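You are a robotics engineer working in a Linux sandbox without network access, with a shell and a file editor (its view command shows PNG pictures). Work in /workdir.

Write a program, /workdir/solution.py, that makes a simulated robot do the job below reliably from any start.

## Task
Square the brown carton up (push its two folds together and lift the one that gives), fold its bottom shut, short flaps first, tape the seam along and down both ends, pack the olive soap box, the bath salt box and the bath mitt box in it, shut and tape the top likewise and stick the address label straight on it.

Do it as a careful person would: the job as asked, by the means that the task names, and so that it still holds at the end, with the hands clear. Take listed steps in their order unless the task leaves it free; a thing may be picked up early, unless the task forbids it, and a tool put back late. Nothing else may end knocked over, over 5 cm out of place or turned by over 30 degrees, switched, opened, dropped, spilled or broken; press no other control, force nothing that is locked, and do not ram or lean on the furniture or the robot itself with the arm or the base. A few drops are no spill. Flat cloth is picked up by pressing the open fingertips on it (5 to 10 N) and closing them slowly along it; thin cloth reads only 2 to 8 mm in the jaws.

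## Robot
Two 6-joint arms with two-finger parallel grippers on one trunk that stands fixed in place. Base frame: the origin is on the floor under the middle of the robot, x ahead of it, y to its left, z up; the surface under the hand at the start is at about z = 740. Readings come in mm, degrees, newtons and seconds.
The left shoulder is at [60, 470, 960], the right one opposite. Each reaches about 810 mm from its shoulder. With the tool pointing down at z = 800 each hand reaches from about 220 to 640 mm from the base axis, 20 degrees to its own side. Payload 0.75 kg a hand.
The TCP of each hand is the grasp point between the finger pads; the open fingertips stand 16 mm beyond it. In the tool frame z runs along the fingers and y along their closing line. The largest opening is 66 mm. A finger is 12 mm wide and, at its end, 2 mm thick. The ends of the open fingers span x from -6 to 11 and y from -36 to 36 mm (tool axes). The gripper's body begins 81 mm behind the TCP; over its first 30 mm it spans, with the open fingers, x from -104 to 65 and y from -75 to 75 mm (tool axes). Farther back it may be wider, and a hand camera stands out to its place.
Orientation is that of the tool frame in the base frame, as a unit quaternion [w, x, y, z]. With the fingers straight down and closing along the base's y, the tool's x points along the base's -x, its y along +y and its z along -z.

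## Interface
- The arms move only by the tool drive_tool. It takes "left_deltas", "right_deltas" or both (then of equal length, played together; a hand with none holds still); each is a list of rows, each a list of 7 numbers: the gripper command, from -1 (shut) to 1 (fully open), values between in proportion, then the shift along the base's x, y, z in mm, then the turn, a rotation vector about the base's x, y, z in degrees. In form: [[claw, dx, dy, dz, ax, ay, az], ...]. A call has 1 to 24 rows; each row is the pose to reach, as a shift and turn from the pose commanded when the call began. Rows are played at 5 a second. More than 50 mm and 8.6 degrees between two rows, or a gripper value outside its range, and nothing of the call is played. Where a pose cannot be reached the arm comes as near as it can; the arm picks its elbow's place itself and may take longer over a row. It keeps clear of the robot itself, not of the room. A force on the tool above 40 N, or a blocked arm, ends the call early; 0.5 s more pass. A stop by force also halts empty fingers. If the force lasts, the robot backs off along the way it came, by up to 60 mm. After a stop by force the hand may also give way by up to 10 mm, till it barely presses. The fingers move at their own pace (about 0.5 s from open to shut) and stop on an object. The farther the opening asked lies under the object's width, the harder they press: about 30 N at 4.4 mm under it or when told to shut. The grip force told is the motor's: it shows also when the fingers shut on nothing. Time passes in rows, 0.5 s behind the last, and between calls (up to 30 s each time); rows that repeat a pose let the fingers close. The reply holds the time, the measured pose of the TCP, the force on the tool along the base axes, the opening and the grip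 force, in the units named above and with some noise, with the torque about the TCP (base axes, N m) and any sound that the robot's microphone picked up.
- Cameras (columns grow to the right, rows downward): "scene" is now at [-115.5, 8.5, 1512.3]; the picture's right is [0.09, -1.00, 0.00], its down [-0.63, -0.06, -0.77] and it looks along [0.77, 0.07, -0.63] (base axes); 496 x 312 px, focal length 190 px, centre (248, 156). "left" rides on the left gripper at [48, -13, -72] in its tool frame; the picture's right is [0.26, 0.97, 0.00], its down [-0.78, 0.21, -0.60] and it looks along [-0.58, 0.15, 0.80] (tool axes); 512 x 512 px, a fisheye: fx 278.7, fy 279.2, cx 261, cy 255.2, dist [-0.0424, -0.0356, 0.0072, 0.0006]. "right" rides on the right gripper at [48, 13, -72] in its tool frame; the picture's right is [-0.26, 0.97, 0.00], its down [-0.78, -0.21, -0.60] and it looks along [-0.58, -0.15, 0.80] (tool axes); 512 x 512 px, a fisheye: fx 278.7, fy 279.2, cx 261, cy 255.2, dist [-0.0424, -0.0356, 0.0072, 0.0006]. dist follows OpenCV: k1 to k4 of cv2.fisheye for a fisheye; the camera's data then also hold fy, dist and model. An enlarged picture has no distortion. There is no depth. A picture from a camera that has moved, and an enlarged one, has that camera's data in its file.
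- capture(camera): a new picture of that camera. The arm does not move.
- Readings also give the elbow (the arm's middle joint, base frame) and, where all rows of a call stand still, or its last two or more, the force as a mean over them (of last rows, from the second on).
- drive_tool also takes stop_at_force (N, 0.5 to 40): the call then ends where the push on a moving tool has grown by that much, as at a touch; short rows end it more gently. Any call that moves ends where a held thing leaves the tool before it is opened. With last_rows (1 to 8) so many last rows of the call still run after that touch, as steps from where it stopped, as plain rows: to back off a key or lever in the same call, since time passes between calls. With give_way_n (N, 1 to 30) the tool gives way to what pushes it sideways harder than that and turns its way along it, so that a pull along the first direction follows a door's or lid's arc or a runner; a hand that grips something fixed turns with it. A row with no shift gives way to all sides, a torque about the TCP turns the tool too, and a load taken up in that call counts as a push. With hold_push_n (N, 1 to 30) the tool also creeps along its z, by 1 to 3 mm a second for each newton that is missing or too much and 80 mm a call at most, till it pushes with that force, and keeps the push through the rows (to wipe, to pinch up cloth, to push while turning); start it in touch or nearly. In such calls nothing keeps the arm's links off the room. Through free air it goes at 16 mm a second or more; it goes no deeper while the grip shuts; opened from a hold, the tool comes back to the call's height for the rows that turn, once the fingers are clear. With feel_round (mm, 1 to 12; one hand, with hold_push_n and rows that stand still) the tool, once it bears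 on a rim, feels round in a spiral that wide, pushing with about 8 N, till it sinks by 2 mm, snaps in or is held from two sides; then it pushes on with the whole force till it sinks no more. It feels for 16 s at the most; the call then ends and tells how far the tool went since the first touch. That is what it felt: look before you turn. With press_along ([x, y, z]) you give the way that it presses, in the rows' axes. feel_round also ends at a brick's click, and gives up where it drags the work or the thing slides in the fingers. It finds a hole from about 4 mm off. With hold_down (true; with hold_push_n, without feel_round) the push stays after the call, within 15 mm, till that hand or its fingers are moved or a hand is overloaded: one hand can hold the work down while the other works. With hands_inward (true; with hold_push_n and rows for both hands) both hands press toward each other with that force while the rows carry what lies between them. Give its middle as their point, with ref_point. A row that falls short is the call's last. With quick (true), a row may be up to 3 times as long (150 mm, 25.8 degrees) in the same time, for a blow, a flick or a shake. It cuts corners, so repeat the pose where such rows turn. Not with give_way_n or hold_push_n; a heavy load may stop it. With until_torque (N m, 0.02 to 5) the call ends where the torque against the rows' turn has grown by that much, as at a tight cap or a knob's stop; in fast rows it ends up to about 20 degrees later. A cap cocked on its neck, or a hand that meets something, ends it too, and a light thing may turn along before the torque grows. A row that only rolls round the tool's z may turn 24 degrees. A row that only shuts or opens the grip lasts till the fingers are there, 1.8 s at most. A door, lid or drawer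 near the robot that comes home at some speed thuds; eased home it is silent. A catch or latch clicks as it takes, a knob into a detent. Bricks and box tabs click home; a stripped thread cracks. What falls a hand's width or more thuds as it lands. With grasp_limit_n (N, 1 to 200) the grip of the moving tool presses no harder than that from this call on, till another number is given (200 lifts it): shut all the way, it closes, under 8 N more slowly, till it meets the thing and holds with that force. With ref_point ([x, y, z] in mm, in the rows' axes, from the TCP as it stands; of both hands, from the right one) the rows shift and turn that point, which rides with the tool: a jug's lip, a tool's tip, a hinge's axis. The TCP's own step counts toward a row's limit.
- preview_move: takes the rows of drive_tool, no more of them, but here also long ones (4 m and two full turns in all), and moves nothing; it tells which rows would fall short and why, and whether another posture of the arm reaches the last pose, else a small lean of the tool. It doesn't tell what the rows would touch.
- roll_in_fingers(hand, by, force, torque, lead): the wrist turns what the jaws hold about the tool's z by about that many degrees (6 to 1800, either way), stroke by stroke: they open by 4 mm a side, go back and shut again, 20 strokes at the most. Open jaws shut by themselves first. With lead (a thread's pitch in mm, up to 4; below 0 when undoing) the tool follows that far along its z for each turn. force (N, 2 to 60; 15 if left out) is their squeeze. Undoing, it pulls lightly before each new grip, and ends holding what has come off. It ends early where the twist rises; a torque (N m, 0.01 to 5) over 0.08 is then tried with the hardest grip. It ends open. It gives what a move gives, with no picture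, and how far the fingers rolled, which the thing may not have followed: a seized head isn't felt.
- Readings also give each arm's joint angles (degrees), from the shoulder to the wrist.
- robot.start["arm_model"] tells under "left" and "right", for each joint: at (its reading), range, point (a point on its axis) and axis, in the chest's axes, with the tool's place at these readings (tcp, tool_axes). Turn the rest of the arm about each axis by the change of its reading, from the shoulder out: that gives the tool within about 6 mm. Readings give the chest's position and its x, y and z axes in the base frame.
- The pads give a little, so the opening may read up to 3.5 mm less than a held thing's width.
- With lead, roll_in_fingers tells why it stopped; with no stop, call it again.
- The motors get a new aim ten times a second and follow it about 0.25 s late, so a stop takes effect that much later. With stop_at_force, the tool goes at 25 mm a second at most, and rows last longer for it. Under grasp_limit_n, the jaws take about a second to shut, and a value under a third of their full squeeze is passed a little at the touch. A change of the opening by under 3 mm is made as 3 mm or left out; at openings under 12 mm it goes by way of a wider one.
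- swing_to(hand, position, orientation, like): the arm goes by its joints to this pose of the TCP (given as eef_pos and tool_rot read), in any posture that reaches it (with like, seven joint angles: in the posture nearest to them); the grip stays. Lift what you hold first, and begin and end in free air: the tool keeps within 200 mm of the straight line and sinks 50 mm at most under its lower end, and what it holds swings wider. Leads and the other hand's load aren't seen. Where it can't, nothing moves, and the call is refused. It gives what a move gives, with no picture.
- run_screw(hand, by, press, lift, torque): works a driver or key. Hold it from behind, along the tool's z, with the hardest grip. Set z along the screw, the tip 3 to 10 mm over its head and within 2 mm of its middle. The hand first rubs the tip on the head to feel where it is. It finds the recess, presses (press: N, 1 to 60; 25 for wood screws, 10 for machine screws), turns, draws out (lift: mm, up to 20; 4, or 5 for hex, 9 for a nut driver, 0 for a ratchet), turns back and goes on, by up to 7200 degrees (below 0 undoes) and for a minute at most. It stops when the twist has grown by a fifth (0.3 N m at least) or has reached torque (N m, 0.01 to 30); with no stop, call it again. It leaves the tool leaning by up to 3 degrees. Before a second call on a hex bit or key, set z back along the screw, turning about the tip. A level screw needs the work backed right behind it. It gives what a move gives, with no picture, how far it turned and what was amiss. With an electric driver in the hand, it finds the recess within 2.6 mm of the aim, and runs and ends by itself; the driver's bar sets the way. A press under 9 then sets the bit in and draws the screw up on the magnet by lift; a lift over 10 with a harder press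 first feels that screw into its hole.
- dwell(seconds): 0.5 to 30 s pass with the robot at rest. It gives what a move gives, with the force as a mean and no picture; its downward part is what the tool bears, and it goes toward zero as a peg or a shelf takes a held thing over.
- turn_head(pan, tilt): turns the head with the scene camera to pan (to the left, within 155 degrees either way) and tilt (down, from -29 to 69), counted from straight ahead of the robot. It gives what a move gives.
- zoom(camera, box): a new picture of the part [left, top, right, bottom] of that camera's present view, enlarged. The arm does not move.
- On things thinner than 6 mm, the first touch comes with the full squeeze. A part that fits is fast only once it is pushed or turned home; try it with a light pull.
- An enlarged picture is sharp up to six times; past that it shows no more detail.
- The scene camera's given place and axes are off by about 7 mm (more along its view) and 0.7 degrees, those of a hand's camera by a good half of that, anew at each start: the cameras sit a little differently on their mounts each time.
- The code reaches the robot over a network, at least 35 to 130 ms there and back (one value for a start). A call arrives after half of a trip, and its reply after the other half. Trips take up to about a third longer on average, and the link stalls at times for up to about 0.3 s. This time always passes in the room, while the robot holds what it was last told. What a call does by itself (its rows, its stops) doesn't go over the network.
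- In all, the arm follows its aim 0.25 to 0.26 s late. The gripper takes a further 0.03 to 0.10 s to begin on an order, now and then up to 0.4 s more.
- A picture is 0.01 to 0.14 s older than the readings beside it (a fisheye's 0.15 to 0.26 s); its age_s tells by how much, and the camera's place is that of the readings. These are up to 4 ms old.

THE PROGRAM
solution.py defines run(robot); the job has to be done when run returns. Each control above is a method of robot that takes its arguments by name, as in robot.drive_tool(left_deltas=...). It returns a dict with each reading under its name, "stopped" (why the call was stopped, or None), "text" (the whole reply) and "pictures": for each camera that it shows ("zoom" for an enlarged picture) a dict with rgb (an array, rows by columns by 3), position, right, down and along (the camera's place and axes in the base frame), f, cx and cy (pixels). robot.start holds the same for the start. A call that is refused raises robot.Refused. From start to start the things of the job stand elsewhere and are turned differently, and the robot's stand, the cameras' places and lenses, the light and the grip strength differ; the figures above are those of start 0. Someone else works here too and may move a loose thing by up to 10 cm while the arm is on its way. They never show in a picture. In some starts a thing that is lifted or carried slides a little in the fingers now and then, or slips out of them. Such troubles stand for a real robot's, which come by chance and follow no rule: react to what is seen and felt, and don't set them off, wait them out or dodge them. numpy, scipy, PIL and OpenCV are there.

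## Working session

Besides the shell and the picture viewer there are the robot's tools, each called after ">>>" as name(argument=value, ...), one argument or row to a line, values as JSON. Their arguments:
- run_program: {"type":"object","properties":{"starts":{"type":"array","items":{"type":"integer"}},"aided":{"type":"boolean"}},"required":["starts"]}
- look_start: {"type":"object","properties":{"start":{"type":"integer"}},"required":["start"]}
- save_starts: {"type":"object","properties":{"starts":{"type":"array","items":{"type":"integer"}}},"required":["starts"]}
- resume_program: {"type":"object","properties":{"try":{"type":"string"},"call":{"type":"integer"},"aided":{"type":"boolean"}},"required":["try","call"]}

Start 0 reads:
time_s: 0.0
left_eef_pos: [385.7, 453.3, 1080.2]
left_tool_rot: [-0.006, 0.0, 1.0, 0.002]
left_force: [-0.3, -0.2, 0.2]
left_torque: [0.0, 0.04, -0.02]
left_width: 66.0
left_finger_force: 0.1
left_joint angles: [3.0, -5.8, 0.0, 92.8, -0.1, 93.7, 2.9]
left_elbow: [89.1, 467.9, 1263.9]
right_eef_pos: [284.8, 43.2, 958.0]
right_tool_rot: [-0.004, -0.001, 1.0, -0.009]
right_force: [0.2, 0.7, -0.1]
right_torque: [0.05, 0.01, 0.0]
right_width: 66.0
right_finger_force: 0.0
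right_joint angles: [66.3, 50.1, 0.0, 30.1, 0.1, 100.9, 66.1]
right_elbow: [168.1, -224.1, 1107.0]
chest position: [0.1, 0.1, 959.9]
chest axes: [[1.0, 0.0, 0.0], [0.0, 1.0, 0.0], [0.0, 0.0, 1.0]]
head pan, tilt: [5.3, 39.2]
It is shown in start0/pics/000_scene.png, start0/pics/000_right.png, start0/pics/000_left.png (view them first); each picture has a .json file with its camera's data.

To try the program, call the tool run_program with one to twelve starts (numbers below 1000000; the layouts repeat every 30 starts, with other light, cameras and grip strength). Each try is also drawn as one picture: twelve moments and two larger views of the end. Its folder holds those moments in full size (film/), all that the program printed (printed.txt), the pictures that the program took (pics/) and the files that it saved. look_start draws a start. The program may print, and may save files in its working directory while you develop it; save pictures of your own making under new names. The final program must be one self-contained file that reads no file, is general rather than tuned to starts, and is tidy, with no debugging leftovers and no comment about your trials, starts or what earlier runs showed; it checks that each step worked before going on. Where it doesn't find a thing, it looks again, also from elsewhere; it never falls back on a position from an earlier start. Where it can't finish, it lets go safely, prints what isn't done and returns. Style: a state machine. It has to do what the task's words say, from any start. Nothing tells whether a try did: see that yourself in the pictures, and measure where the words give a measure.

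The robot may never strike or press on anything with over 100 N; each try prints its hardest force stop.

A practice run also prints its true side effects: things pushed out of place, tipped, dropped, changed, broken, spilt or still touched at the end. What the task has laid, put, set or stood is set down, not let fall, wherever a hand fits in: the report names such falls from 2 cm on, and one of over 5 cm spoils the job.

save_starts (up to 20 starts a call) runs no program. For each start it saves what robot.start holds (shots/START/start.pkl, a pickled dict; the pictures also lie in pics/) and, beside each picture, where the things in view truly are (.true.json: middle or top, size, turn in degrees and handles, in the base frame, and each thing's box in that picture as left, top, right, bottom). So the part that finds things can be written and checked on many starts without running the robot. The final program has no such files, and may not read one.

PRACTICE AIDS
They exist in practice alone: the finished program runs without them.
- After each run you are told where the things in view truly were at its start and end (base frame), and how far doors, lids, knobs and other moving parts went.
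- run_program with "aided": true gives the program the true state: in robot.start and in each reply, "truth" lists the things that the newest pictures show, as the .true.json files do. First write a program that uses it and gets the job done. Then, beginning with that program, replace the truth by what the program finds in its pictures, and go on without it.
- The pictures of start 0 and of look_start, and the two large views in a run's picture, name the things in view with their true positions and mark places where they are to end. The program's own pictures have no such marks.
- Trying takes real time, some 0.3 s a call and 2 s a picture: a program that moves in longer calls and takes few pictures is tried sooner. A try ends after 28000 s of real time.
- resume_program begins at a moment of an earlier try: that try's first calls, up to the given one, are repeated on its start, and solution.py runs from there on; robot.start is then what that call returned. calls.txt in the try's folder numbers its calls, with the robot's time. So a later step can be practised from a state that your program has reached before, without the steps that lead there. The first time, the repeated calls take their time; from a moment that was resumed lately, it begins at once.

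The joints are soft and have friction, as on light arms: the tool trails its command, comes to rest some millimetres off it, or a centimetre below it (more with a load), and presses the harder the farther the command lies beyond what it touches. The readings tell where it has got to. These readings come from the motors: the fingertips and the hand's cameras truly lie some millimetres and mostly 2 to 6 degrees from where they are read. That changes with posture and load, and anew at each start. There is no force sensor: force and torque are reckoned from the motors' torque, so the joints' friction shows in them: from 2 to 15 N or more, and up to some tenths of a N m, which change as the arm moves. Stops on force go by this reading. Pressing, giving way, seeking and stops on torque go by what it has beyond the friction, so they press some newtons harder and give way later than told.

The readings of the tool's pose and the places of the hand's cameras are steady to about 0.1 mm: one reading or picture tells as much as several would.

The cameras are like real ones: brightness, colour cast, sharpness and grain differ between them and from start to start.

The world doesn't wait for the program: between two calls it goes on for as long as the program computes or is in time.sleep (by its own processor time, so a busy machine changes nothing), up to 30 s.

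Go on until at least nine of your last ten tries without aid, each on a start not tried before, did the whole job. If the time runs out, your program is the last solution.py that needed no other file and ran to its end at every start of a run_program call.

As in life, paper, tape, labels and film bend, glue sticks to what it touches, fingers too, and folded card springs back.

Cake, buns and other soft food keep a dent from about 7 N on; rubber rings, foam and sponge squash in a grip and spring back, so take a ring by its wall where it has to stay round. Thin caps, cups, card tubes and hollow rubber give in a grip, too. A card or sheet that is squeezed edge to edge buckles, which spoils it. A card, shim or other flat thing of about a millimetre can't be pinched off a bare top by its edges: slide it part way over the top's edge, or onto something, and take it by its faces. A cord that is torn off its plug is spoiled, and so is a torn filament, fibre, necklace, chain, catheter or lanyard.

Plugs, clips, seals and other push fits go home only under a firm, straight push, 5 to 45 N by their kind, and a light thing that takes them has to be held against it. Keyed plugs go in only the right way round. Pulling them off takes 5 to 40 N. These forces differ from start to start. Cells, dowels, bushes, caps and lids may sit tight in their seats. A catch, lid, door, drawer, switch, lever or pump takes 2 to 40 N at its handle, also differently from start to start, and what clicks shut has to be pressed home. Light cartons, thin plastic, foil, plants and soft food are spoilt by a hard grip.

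```bash
cd /workdir && ls -laR . | head -100 && cat start0/pics/*.json; nproc; free -g; python3 -V; pip list 2>/dev/null
```

```text
.:
total 16
drwxr-xr-x  4 agent agent 4096 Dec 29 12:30 .
drwxr-xr-x 22 root  root  4096 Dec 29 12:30 ..
drwxr-xr-x  2 agent agent 4096 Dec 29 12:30 pics
drwxr-xr-x  3 agent agent 4096 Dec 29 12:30 start0

./pics:
total 8
drwxr-xr-x 2 agent agent 4096 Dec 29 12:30 .
drwxr-xr-x 4 agent agent 4096 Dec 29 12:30 ..

./start0:
total 12
drwxr-xr-x 3 agent agent 4096 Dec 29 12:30 .
drwxr-xr-x 4 agent agent 4096 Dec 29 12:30 ..
drwxr-xr-x 2 agent agent 4096 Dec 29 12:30 pics

./start0/pics:
total 964
drwxr-xr-x 2 agent agent   4096 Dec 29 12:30 .
drwxr-xr-x 3 agent agent   4096 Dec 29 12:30 ..
-rw-r--r-- 1 agent agent    273 Jan  1  1970 000_left.json
-rw-r--r-- 1 agent agent 308961 Jan  1  1970 000_left.png
-rw-r--r-- 1 agent agent    274 Jan  1  1970 000_right.json
-rw-r--r-- 1 agent agent 394970 Jan  1  1970 000_right.png
-rw-r--r-- 1 agent agent    194 Jan  1  1970 000_scene.json
-rw-r--r-- 1 agent agent 255830 Jan  1  1970 000_scene.png
{"position": [339.2, 439.7, 1153.0], "right": [-0.2552, 0.9669, 0.0053], "down": [0.7837, 0.2037, 0.5867], "along": [0.5662, 0.1539, -0.8097], "f": 278.7, "cx": 261.0, "cy": 255.2, "fy": 279.2, "dist": [-0.0424, -0.0356, 0.0072, 0.0006], "model": "fisheye", "age_s": 0.215}{"position": [236.7, 55.8, 1030.2], "right": [0.2532, 0.9672, -0.0192], "down": [0.7814, -0.1927, 0.5936], "along": [0.5704, -0.1653, -0.8045], "f": 278.7, "cx": 261.0, "cy": 255.2, "fy": 279.2, "dist": [-0.0424, -0.0356, 0.0072, 0.0006], "model": "fisheye", "age_s": 0.255}{"position": [-115.5, 8.5, 1512.3], "right": [0.0929, -0.9957, 0.0], "down": [-0.6297, -0.0587, -0.7746], "along": [0.7713, 0.072, -0.6324], "f": 189.7, "cx": 248.0, "cy":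 156.0, "age_s": 0.034}2
               total        used        free      shared  buff/cache   available
Mem:               3           0           3           0           0           3
Swap:              0           0           0
Python 3.13.15
```

View /workdir/start0/pics/000_scene.png

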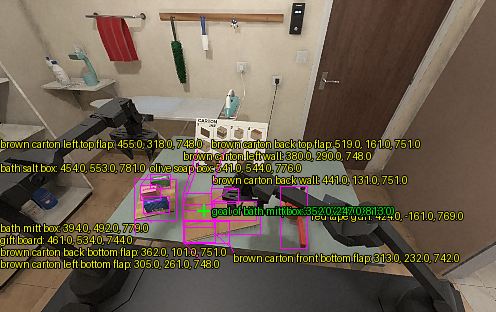

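View /workdir/start0/pics/000_right.png

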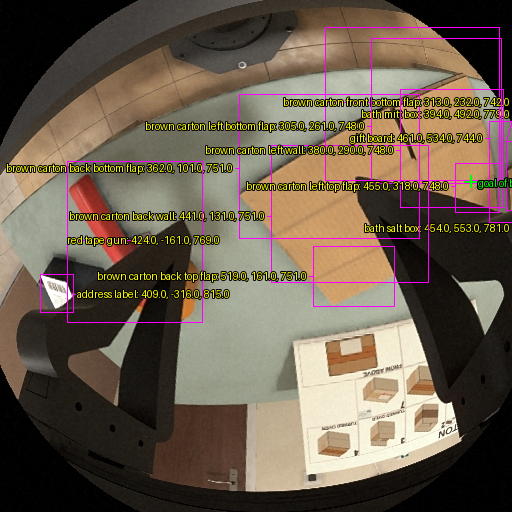

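View /workdir/start0/pics/000_left.png

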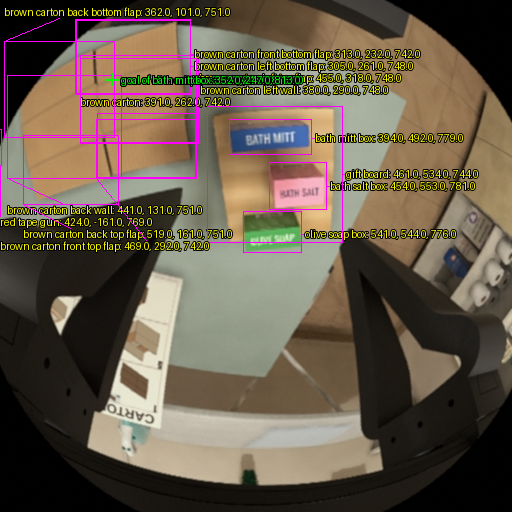

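>>> save_starts(
  starts=[0,1,2,3,4,5,6,7,8,9,10,11,12,13,14,15,16,17,18,19],
)

```text
shots/0: start.pkl, pics/000_scene.true.json, pics/000_right.true.json, pics/000_left.true.json
shots/1: start.pkl, pics/000_scene.true.json, pics/000_right.true.json, pics/000_left.true.json
shots/2: start.pkl, pics/000_scene.true.json, pics/000_right.true.json, pics/000_left.true.json
shots/3: start.pkl, pics/000_scene.true.json, pics/000_right.true.json, pics/000_left.true.json
shots/4: start.pkl, pics/000_scene.true.json, pics/000_right.true.json, pics/000_left.true.json
shots/5: start.pkl, pics/000_scene.true.json, pics/000_right.true.json, pics/000_left.true.json
shots/6: start.pkl, pics/000_scene.true.json, pics/000_right.true.json, pics/000_left.true.json
shots/7: start.pkl, pics/000_scene.true.json, pics/000_right.true.json, pics/000_left.true.json
shots/8: start.pkl, pics/000_scene.true.json, pics/000_right.true.json, pics/000_left.true.json
shots/9: start.pkl, pics/000_scene.true.json, pics/000_right.true.json, pics/000_left.true.json
shots/10: start.pkl, pics/000_scene.true.json, pics/000_right.true.json, pics/000_left.true.json
shots/11: start.pkl, pics/000_scene.true.json, pics/000_right.true.json, pics/000_left.true.json
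shots/12: start.pkl, pics/000_scene.true.json, pics/000_right.true.json, pics/000_left.true.json
shots/13: start.pkl, pics/000_scene.true.json, pics/000_right.true.json, pics/000_left.true.json
shots/14: start.pkl, pics/000_scene.true.json, pics/000_right.true.json, pics/000_left.true.json
shots/15: start.pkl, pics/000_scene.true.json, pics/000_right.true.json, pics/000_left.true.json
shots/16: start.pkl, pics/000_scene.true.json, pics/000_right.true.json, pics/000_left.true.json
shots/17: start.pkl, pics/000_scene.true.json, pics/000_right.true.json, pics/000_left.true.json
shots/18: start.pkl, pics/000_scene.true.json, pics/000_right.true.json, pics/000_left.true.json
shots/19: start.pkl, pics/000_scene.true.json, pics/000_right.true.json, pics/000_left.true.json
```

```bash
cd /workdir && python3 -c "
import numpy, scipy, cv2, PIL; print(numpy.__version__, scipy.__version__, cv2.__version__, PIL.__version__)
try:
    import matplotlib; print('mpl')
except Exception as e: print(e)
"; which gcc g++ cc
```

```text
2.3.5 1.16.1 4.12.0 12.3.0
No module named 'matplotlib'which: no gcc in (/usr/local/sbin:/usr/local/bin:/usr/sbin:/usr/bin:/sbin:/bin)
which: no g++ in (/usr/local/sbin:/usr/local/bin:/usr/sbin:/usr/bin:/sbin:/bin)
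which: no cc in (/usr/local/sbin:/usr/local/bin:/usr/sbin:/usr/bin:/sbin:/bin)
```

>>> save_starts(
  starts=[20,21,22,23,24,25,26,27,28,29],
)

```text
shots/20: start.pkl, pics/000_scene.true.json, pics/000_right.true.json, pics/000_left.true.json
shots/21: start.pkl, pics/000_scene.true.json, pics/000_right.true.json, pics/000_left.true.json
shots/22: start.pkl, pics/000_scene.true.json, pics/000_right.true.json, pics/000_left.true.json
shots/23: start.pkl, pics/000_scene.true.json, pics/000_right.true.json, pics/000_left.true.json
shots/24: start.pkl, pics/000_scene.true.json, pics/000_right.true.json, pics/000_left.true.json
shots/25: start.pkl, pics/000_scene.true.json, pics/000_right.true.json, pics/000_left.true.json
shots/26: start.pkl, pics/000_scene.true.json, pics/000_right.true.json, pics/000_left.true.json
shots/27: start.pkl, pics/000_scene.true.json, pics/000_right.true.json, pics/000_left.true.json
shots/28: start.pkl, pics/000_scene.true.json, pics/000_right.true.json, pics/000_left.true.json
shots/29: start.pkl, pics/000_scene.true.json, pics/000_right.true.json, pics/000_left.true.json
```

```bash
cd /workdir && ls shots/0 shots/0/pics; for c in scene right left; do cat shots/0/pics/000_$c.true.json; echo; echo; done; python3 -c "
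import pickle
s=pickle.load(open('shots/0/start.pkl','rb'))
for k,v in s.items():
    if k=='pictures':
        for c,p in v.items(): print(c,{a:(b if a!='rgb' else b.shape) for a,b in p.items()})
    else: print(k,repr(v))
"
```

```text
shots/0:
pics
start.pkl

shots/0/pics:
000_left.json
000_left.png
000_left.true.json
000_right.json
000_right.png
000_right.true.json
000_scene.json
000_scene.png
000_scene.true.json
{"time_s": 0.0, "things": [{"name": "brown carton", "centre": [391.0, 262.0, 742.0], "size": [200.0, 96.0, 4.0], "yaw": -69.0, "tilt": 0, "foot_top_z": [740.0, 743.0]}, {"name": "olive soap box", "centre": [541.0, 544.0, 776.0], "size": [85.0, 36.0, 56.0], "yaw": 111.0, "tilt": 0, "foot_top_z": [748.0, 804.0], "box": [150, 174, 170, 188]}, {"name": "brown carton inside", "top": [352.0, 247.0, 813.0], "size": [188.0, 128.0], "yaw": -69.0}, {"name": "bath salt box", "centre": [454.0, 553.0, 781.0], "size": [70.0, 42.0, 66.0], "yaw": 111.0, "tilt": 0, "foot_top_z": [748.0, 814.0], "box": [140, 185, 160, 200]}, {"name": "bath mitt box", "centre": [394.0, 492.0, 779.0], "size": [100.0, 30.0, 62.0], "yaw": 111.0, "tilt": 0, "foot_top_z": [748.0, 810.0], "box": [143, 196, 169, 213]}, {"name": "address label", "centre": [409.0, -316.0, 815.0], "size": [60.0, 90.0, 0.0], "yaw": -117.0, "tilt": 0, "foot_top_z": [814.0, 816.0]}, {"name": "brown carton back bottom flap", "centre": [362.0, 101.0, 751.0], "handles": [[349.0, 61.0, 751.0]], "moves": "turns", "axis": [0.36, -0.93, 0.0], "pivot": [396.0, 114.0, 751.0], "now": 0.0, "shut_open": [90.0, 0.0], "box": [215, 211, 260, 234]}, {"name": "brown carton back wall", "centre": [441.0, 131.0, 751.0], "moves": "turns", "axis": [-0.93, -0.36, 0.0], "pivot": [476.0, 38.0, 749.0], "now": 178.0, "shut_open": [90.0, 0.0], "box":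 [212, 201, 256, 220]}, {"name": "brown carton front bottom flap", "centre": [313.0, 232.0, 742.0], "handles": [[276.0, 252.0, 742.0]], "moves": "turns", "axis": [-0.36, 0.93, 0.0], "pivot": [346.0, 245.0, 742.0], "now": 0.0, "shut_open": [90.0, 0.0], "box": [184, 221, 229, 243]}, {"name": "brown carton left bottom flap", "centre": [305.0, 261.0, 748.0], "handles": [[288.0, 231.0, 749.0]], "moves": "turns", "axis": [0.36, -0.93, 0.03], "pivot": [339.0, 274.0, 748.0], "now": 0.0, "shut_open": [90.0, 0.0], "box": [183, 220, 215, 242]}, {"name": "red tape gun", "centre": [424.0, -161.0, 769.0], "size": [307.0, 125.0, 58.0], "yaw": 1.0, "tilt": 0, "foot_top_z": [740.0, 798.0], "handles": [[330.0, -180.0, 769.0]], "box": [280, 186, 307, 248]}, {"name": "brown carton left wall", "centre": [380.0, 290.0, 748.0], "moves": "turns", "axis": [-0.93, -0.36, 0.0], "pivot": [405.0, 224.0, 749.0], "now": 2.0, "shut_open": [90.0, 0.0], "box": [183, 204, 214, 227]}, {"name": "brown carton back top flap", "centre": [519.0, 161.0, 751.0], "handles": [[545.0, 171.0, 751.0]], "moves": "turns", "axis": [-0.36, 0.93, 0.0], "pivot": [486.0, 148.0, 751.0], "now": 0.0, "shut_open": [90.0, 0.0], "box": [211, 188, 238, 203]}, {"name": "gift board", "centre": [461.0, 534.0, 744.0], "size": [180.0, 220.0, 8.0], "yaw": 111.0, "tilt": 0, "foot_top_z": [740.0, 748.0], "box": [134, 179, 176, 220]}, {"name": "brown carton left top flap", "centre": [455.0, 318.0, 748.0], "handles": [[480.0, 328.0, 748.0]], "moves": "turns", "axis": [-0.36, 0.93, -0.03], "pivot": [422.0, 306.0, 748.0], "now": 0.0, "shut_open": [90.0, 0.0], "box": [183, 193, 211, 210]}, {"name": "brown carton front top flap", "centre": [469.0, 292.0, 742.0], "handles": [[495.0, 301.0, 742.0]], "moves": "turns", "axis": [0.36, -0.93, 0.0], "pivot":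 [436.0, 279.0, 742.0], "now": 0.0, "shut_open": [90.0, 0.0]}]}

{"time_s": 0.0, "things": [{"name": "brown carton", "centre": [391.0, 262.0, 742.0], "size": [200.0, 96.0, 4.0], "yaw": -69.0, "tilt": 0, "foot_top_z": [740.0, 743.0]}, {"name": "olive soap box", "centre": [541.0, 544.0, 776.0], "size": [85.0, 36.0, 56.0], "yaw": 111.0, "tilt": 0, "foot_top_z": [748.0, 804.0]}, {"name": "brown carton inside", "top": [352.0, 247.0, 813.0], "size": [188.0, 128.0], "yaw": -69.0}, {"name": "bath salt box", "centre": [454.0, 553.0, 781.0], "size": [70.0, 42.0, 66.0], "yaw": 111.0, "tilt": 0, "foot_top_z": [748.0, 814.0], "box": [529, 196, 544, 211]}, {"name": "bath mitt box", "centre": [394.0, 492.0, 779.0], "size": [100.0, 30.0, 62.0], "yaw": 111.0, "tilt": 0, "foot_top_z": [748.0, 810.0], "box": [506, 141, 544, 210]}, {"name": "address label", "centre": [409.0, -316.0, 815.0], "size": [60.0, 90.0, 0.0], "yaw": -117.0, "tilt": 0, "foot_top_z": [814.0, 816.0], "box": [40, 274, 73, 312]}, {"name": "brown carton back bottom flap", "centre": [362.0, 101.0, 751.0], "handles": [[349.0, 61.0, 751.0]], "moves": "turns", "axis": [0.36, -0.93, 0.0], "pivot": [396.0, 114.0, 751.0], "now": 0.0, "shut_open": [90.0, 0.0], "box": [239, 94, 419, 238]}, {"name": "brown carton back wall", "centre": [441.0, 131.0, 751.0], "moves": "turns", "axis": [-0.93, -0.36, 0.0], "pivot": [476.0, 38.0, 749.0], "now": 178.0, "shut_open": [90.0, 0.0], "box": [271, 145, 428, 282]}, {"name": "brown carton front bottom flap", "centre": [313.0, 232.0, 742.0], "handles": [[276.0, 252.0, 742.0]], "moves": "turns", "axis": [-0.36, 0.93, 0.0], "pivot": [346.0, 245.0, 742.0], "now": 0.0, "shut_open": [90.0, 0.0], "box": [325, 27, 499, 180]}, {"name": "brown carton left bottom flap", "centre": [305.0, 261.0, 748.0], "handles":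 [[288.0, 231.0, 749.0]], "moves": "turns", "axis": [0.36, -0.93, 0.03], "pivot": [339.0, 274.0, 748.0], "now": 0.0, "shut_open": [90.0, 0.0], "box": [371, 38, 501, 183]}, {"name": "red tape gun", "centre": [424.0, -161.0, 769.0], "size": [307.0, 125.0, 58.0], "yaw": 1.0, "tilt": 0, "foot_top_z": [740.0, 798.0], "handles": [[330.0, -180.0, 769.0]], "box": [67, 161, 202, 322]}, {"name": "brown carton left wall", "centre": [380.0, 290.0, 748.0], "moves": "turns", "axis": [-0.93, -0.36, 0.0], "pivot": [405.0, 224.0, 749.0], "now": 2.0, "shut_open": [90.0, 0.0], "box": [400, 89, 503, 207]}, {"name": "brown carton back top flap", "centre": [519.0, 161.0, 751.0], "handles": [[545.0, 171.0, 751.0]], "moves": "turns", "axis": [-0.36, 0.93, 0.0], "pivot": [486.0, 148.0, 751.0], "now": 0.0, "shut_open": [90.0, 0.0], "box": [313, 246, 394, 306]}, {"name": "gift board", "centre": [461.0, 534.0, 744.0], "size": [180.0, 220.0, 8.0], "yaw": 111.0, "tilt": 0, "foot_top_z": [740.0, 748.0], "box": [489, 121, 545, 222]}, {"name": "brown carton left top flap", "centre": [455.0, 318.0, 748.0], "handles": [[480.0, 328.0, 748.0]], "moves": "turns", "axis": [-0.36, 0.93, -0.03], "pivot": [422.0, 306.0, 748.0], "now": 0.0, "shut_open": [90.0, 0.0], "box": [455, 163, 499, 212]}, {"name": "brown carton front top flap", "centre": [469.0, 292.0, 742.0], "handles": [[495.0, 301.0, 742.0]], "moves": "turns", "axis": [0.36, -0.93, 0.0], "pivot": [436.0, 279.0, 742.0], "now": 0.0, "shut_open": [90.0, 0.0]}]}

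{"time_s": 0.0, "things": [{"name": "brown carton", "centre": [391.0, 262.0, 742.0], "size": [200.0, 96.0, 4.0], "yaw": -69.0, "tilt": 0, "foot_top_z": [740.0, 743.0], "box": [80, 55, 198, 143]}, {"name": "olive soap box", "centre": [541.0, 544.0, 776.0], "size": [85.0, 36.0, 56.0], "yaw": 111.0, "tilt": 0, "foot_top_z": [748.0, 804.0], "box": [243, 211, 301, 252]}, {"name": "brown carton inside", "top": [352.0, 247.0, 813.0], "size": [188.0, 128.0], "yaw": -69.0}, {"name": "bath salt box", "centre": [454.0, 553.0, 781.0], "size": [70.0, 42.0, 66.0], "yaw": 111.0, "tilt": 0, "foot_top_z": [748.0, 814.0], "box": [269, 162, 326, 209]}, {"name": "bath mitt box", "centre": [394.0, 492.0, 779.0], "size": [100.0, 30.0, 62.0], "yaw": 111.0, "tilt": 0, "foot_top_z": [748.0, 810.0], "box": [229, 119, 311, 154]}, {"name": "address label", "centre": [409.0, -316.0, 815.0], "size": [60.0, 90.0, 0.0], "yaw": -117.0, "tilt": 0, "foot_top_z": [814.0, 816.0]}, {"name": "brown carton back bottom flap", "centre": [362.0, 101.0, 751.0], "handles": [[349.0, 61.0, 751.0]], "moves": "turns", "axis": [0.36, -0.93, 0.0], "pivot": [396.0, 114.0, 751.0], "now": 0.0, "shut_open": [90.0, 0.0], "box": [4, 41, 114, 137]}, {"name": "brown carton back wall", "centre": [441.0, 131.0, 751.0], "moves": "turns", "axis": [-0.93, -0.36, 0.0], "pivot": [476.0, 38.0, 749.0], "now": 178.0, "shut_open": [90.0, 0.0], "box": [7, 75, 121, 178]}, {"name": "brown carton front bottom flap", "centre": [313.0, 232.0, 742.0], "handles": [[276.0, 252.0, 742.0]], "moves": "turns", "axis": [-0.36, 0.93, 0.0], "pivot": [346.0, 245.0, 742.0], "now": 0.0, "shut_open": [90.0, 0.0], "box": [75, 19, 190, 93]}, {"name": "brown carton left bottom flap", "centre": [305.0, 261.0, 748.0], "handles": [[288.0, 231.0, 749.0]], "moves": "turns",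 "axis": [0.36, -0.93, 0.03], "pivot": [339.0, 274.0, 748.0], "now": 0.0, "shut_open": [90.0, 0.0], "box": [76, 20, 190, 94]}, {"name": "red tape gun", "centre": [424.0, -161.0, 769.0], "size": [307.0, 125.0, 58.0], "yaw": 1.0, "tilt": 0, "foot_top_z": [740.0, 798.0], "handles": [[330.0, -180.0, 769.0]], "box": [-14, 129, 1, 165]}, {"name": "brown carton left wall", "centre": [380.0, 290.0, 748.0], "moves": "turns", "axis": [-0.93, -0.36, 0.0], "pivot": [405.0, 224.0, 749.0], "now": 2.0, "shut_open": [90.0, 0.0], "box": [80, 58, 196, 142]}, {"name": "brown carton back top flap", "centre": [519.0, 161.0, 751.0], "handles": [[545.0, 171.0, 751.0]], "moves": "turns", "axis": [-0.36, 0.93, 0.0], "pivot": [486.0, 148.0, 751.0], "now": 0.0, "shut_open": [90.0, 0.0], "box": [23, 135, 118, 204]}, {"name": "gift board", "centre": [461.0, 534.0, 744.0], "size": [180.0, 220.0, 8.0], "yaw": 111.0, "tilt": 0, "foot_top_z": [740.0, 748.0], "box": [207, 106, 342, 242]}, {"name": "brown carton left top flap", "centre": [455.0, 318.0, 748.0], "handles": [[480.0, 328.0, 748.0]], "moves": "turns", "axis": [-0.36, 0.93, -0.03], "pivot": [422.0, 306.0, 748.0], "now": 0.0, "shut_open": [90.0, 0.0], "box": [97, 113, 195, 177]}, {"name": "brown carton front top flap", "centre": [469.0, 292.0, 742.0], "handles": [[495.0, 301.0, 742.0]], "moves": "turns", "axis": [0.36, -0.93, 0.0], "pivot": [436.0, 279.0, 742.0], "now": 0.0, "shut_open": [90.0, 0.0], "box": [96, 119, 196, 178]}]}

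stopped None
text 'time_s: 0.0\nleft_eef_pos: [385.7, 453.3, 1080.2]\nleft_tool_rot: [-0.006, 0.0, 1.0, 0.002]\nleft_force: [-0.3, -0.2, 0.2]\nleft_torque: [0.0, 0.04, -0.02]\nleft_width: 66.0\nleft_finger_force: 0.1\nleft_joint angles: [3.0, -5.8, 0.0, 92.8, -0.1, 93.7, 2.9]\nleft_elbow: [89.1, 467.9, 1263.9]\nright_eef_pos: [284.8, 43.2, 958.0]\nright_tool_rot: [-0.004, -0.001, 1.0, -0.009]\nright_force: [0.2, 0.7, -0.1]\nright_torque: [0.05, 0.01, 0.0]\nright_width: 66.0\nright_finger_force: 0.0\nright_joint angles: [66.3, 50.1, 0.0, 30.1, 0.1, 100.9, 66.1]\nright_elbow: [168.1, -224.1, 1107.0]\nchest position: [0.1, 0.1, 959.9]\nchest axes: [[1.0, 0.0, 0.0], [0.0, 1.0, 0.0], [0.0, 0.0, 1.0]]\nhead pan, tilt: [5.3, 39.2]'
time_s 0.0
left_eef_pos [385.7, 453.3, 1080.2]
left_tool_rot [-0.006, 0.0, 1.0, 0.002]
left_force [-0.3, -0.2, 0.2]
left_torque [0.0, 0.04, -0.02]
left_width 66.0
left_finger_force 0.1
left_joint angles [3.0, -5.8, 0.0, 92.8, -0.1, 93.7, 2.9]
left_elbow [89.1, 467.9, 1263.9]
right_eef_pos [284.8, 43.2, 958.0]
right_tool_rot [-0.004, -0.001, 1.0, -0.009]
right_force [0.2, 0.7, -0.1]
right_torque [0.05, 0.01, 0.0]
right_width 66.0
right_finger_force 0.0
right_joint angles [66.3, 50.1, 0.0, 30.1, 0.1, 100.9, 66.1]
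right_elbow [168.1, -224.1, 1107.0]
chest position [0.1, 0.1, 959.9]
chest axes [[1.0, 0.0, 0.0], [0.0, 1.0, 0.0], [0.0, 0.0, 1.0]]
head pan, tilt [5.3, 39.2]
scene {'position': array([-115.5,    8.5, 1512.3]), 'right': array([ 0.0929, -0.9957,  0.    ]), 'down': array([-0.6297, -0.0587, -0.7746]), 'along': array([ 0.7713,  0.072 , -0.6324]), 'f': 189.7, 'cx': 248.0, 'cy': 156.0, 'age_s': 0.034, 'rgb': (312, 496, 3)}
right {'position': array([ 236.7,   55.8, 1030.2]), 'right': array([ 0.2532,  0.9672, -0.0192]), 'down': array([ 0.7814, -0.1927,  0.5936]), 'along': array([ 0.5704, -0.1653, -0.8045]), 'f': 278.7, 'cx': 261.0, 'cy': 255.2, 'fy': 279.2, 'dist': array([-0.0424, -0.0356,  0.0072,  0.0006]), 'model': 'fisheye', 'age_s': 0.255, 'rgb': (512, 512, 3)}
left {'position': array([ 339.2,  439.7, 1153. ]), 'right': array([-0.2552,  0.9669,  0.0053]), 'down': array([0.7837, 0.2037, 0.5867]), 'along': array([ 0.5662,  0.1539, -0.8097]), 'f': 278.7, 'cx': 261.0, 'cy': 255.2, 'fy': 279.2, 'dist': array([-0.0424, -0.0356,  0.0072,  0.0006]), 'model': 'fisheye', 'age_s': 0.215, 'rgb': (512, 512, 3)}
arm_model {'left': {'at': [2.98, -5.76, 0.0, 92.82, -0.11, 93.72, 2.88], 'range': [[-175.0, 175.0], [-104.0, 70.0], [0.0, 0.0], [2.0, 178.0], [-175.0, 175.0], [-105.0, 126.0], [-175.0, 175.0]], 'point': [[60.0, 470.0, -48.0], [60.0, 470.0, 0.0], [60.0, 470.0, 0.0], [89.1, 468.5, 304.5], [288.6, 458.1, 314.7], [388.3, 452.9, 319.8], [386.9, 453.2, 215.1]], 'axis': [[0.0, 0.0, -1.0], [0.0521, 0.9986, 0.0], [0.0, 0.0, 0.0], [0.0521, 0.9986, 0.0], [-0.9973, 0.052, -0.0512], [0.052, 0.9986, 0.0019], [0.0135, -0.0026, 0.9999]], 'slides': [False, False, False, False, False, False, False], 'tcp': [385.7, 453.4, 120.1], 'tool_axes': [[-0.9999, 0.0008, 0.0127], [0.0009, 1.0, 0.0026], [-0.0127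, 0.0026, -0.9999]]}, 'right': {'at': [66.32, 50.12, 0.0, 30.12, 0.06, 100.85, 66.13], 'range': [[-175.0, 175.0], [-104.0, 70.0], [0.0, 0.0], [2.0, 178.0], [-175.0, 175.0], [-105.0, 126.0], [-175.0, 175.0]], 'point': [[60.0, -470.0, -48.1], [60.0, -470.0, 0.0], [60.0, -470.0, 0.0], [167.8, -224.2, 146.7], [247.0, -43.7, 180.6], [286.5, 46.6, 197.6], [285.6, 44.8, 92.8]], 'axis': [[0.0, 0.0, 1.0], [-0.9158, 0.4016, 0.0], [0.0, 0.0, 0.0], [-0.9158, 0.4016, 0.0], [0.3958, 0.9025, 0.1696], [-0.9159, 0.4015, 0.001], [-0.0085, -0.0169, -0.9998]], 'slides': [False, False, False, False, False, False, False], 'tcp': [284.9, 43.2, -2.1], 'tool_axes': [[-1.0, -0.0026, 0.0078], [-0.0027, 0.9999, -0.0169], [-0.0077, -0.0169, -0.9998]]}}
```

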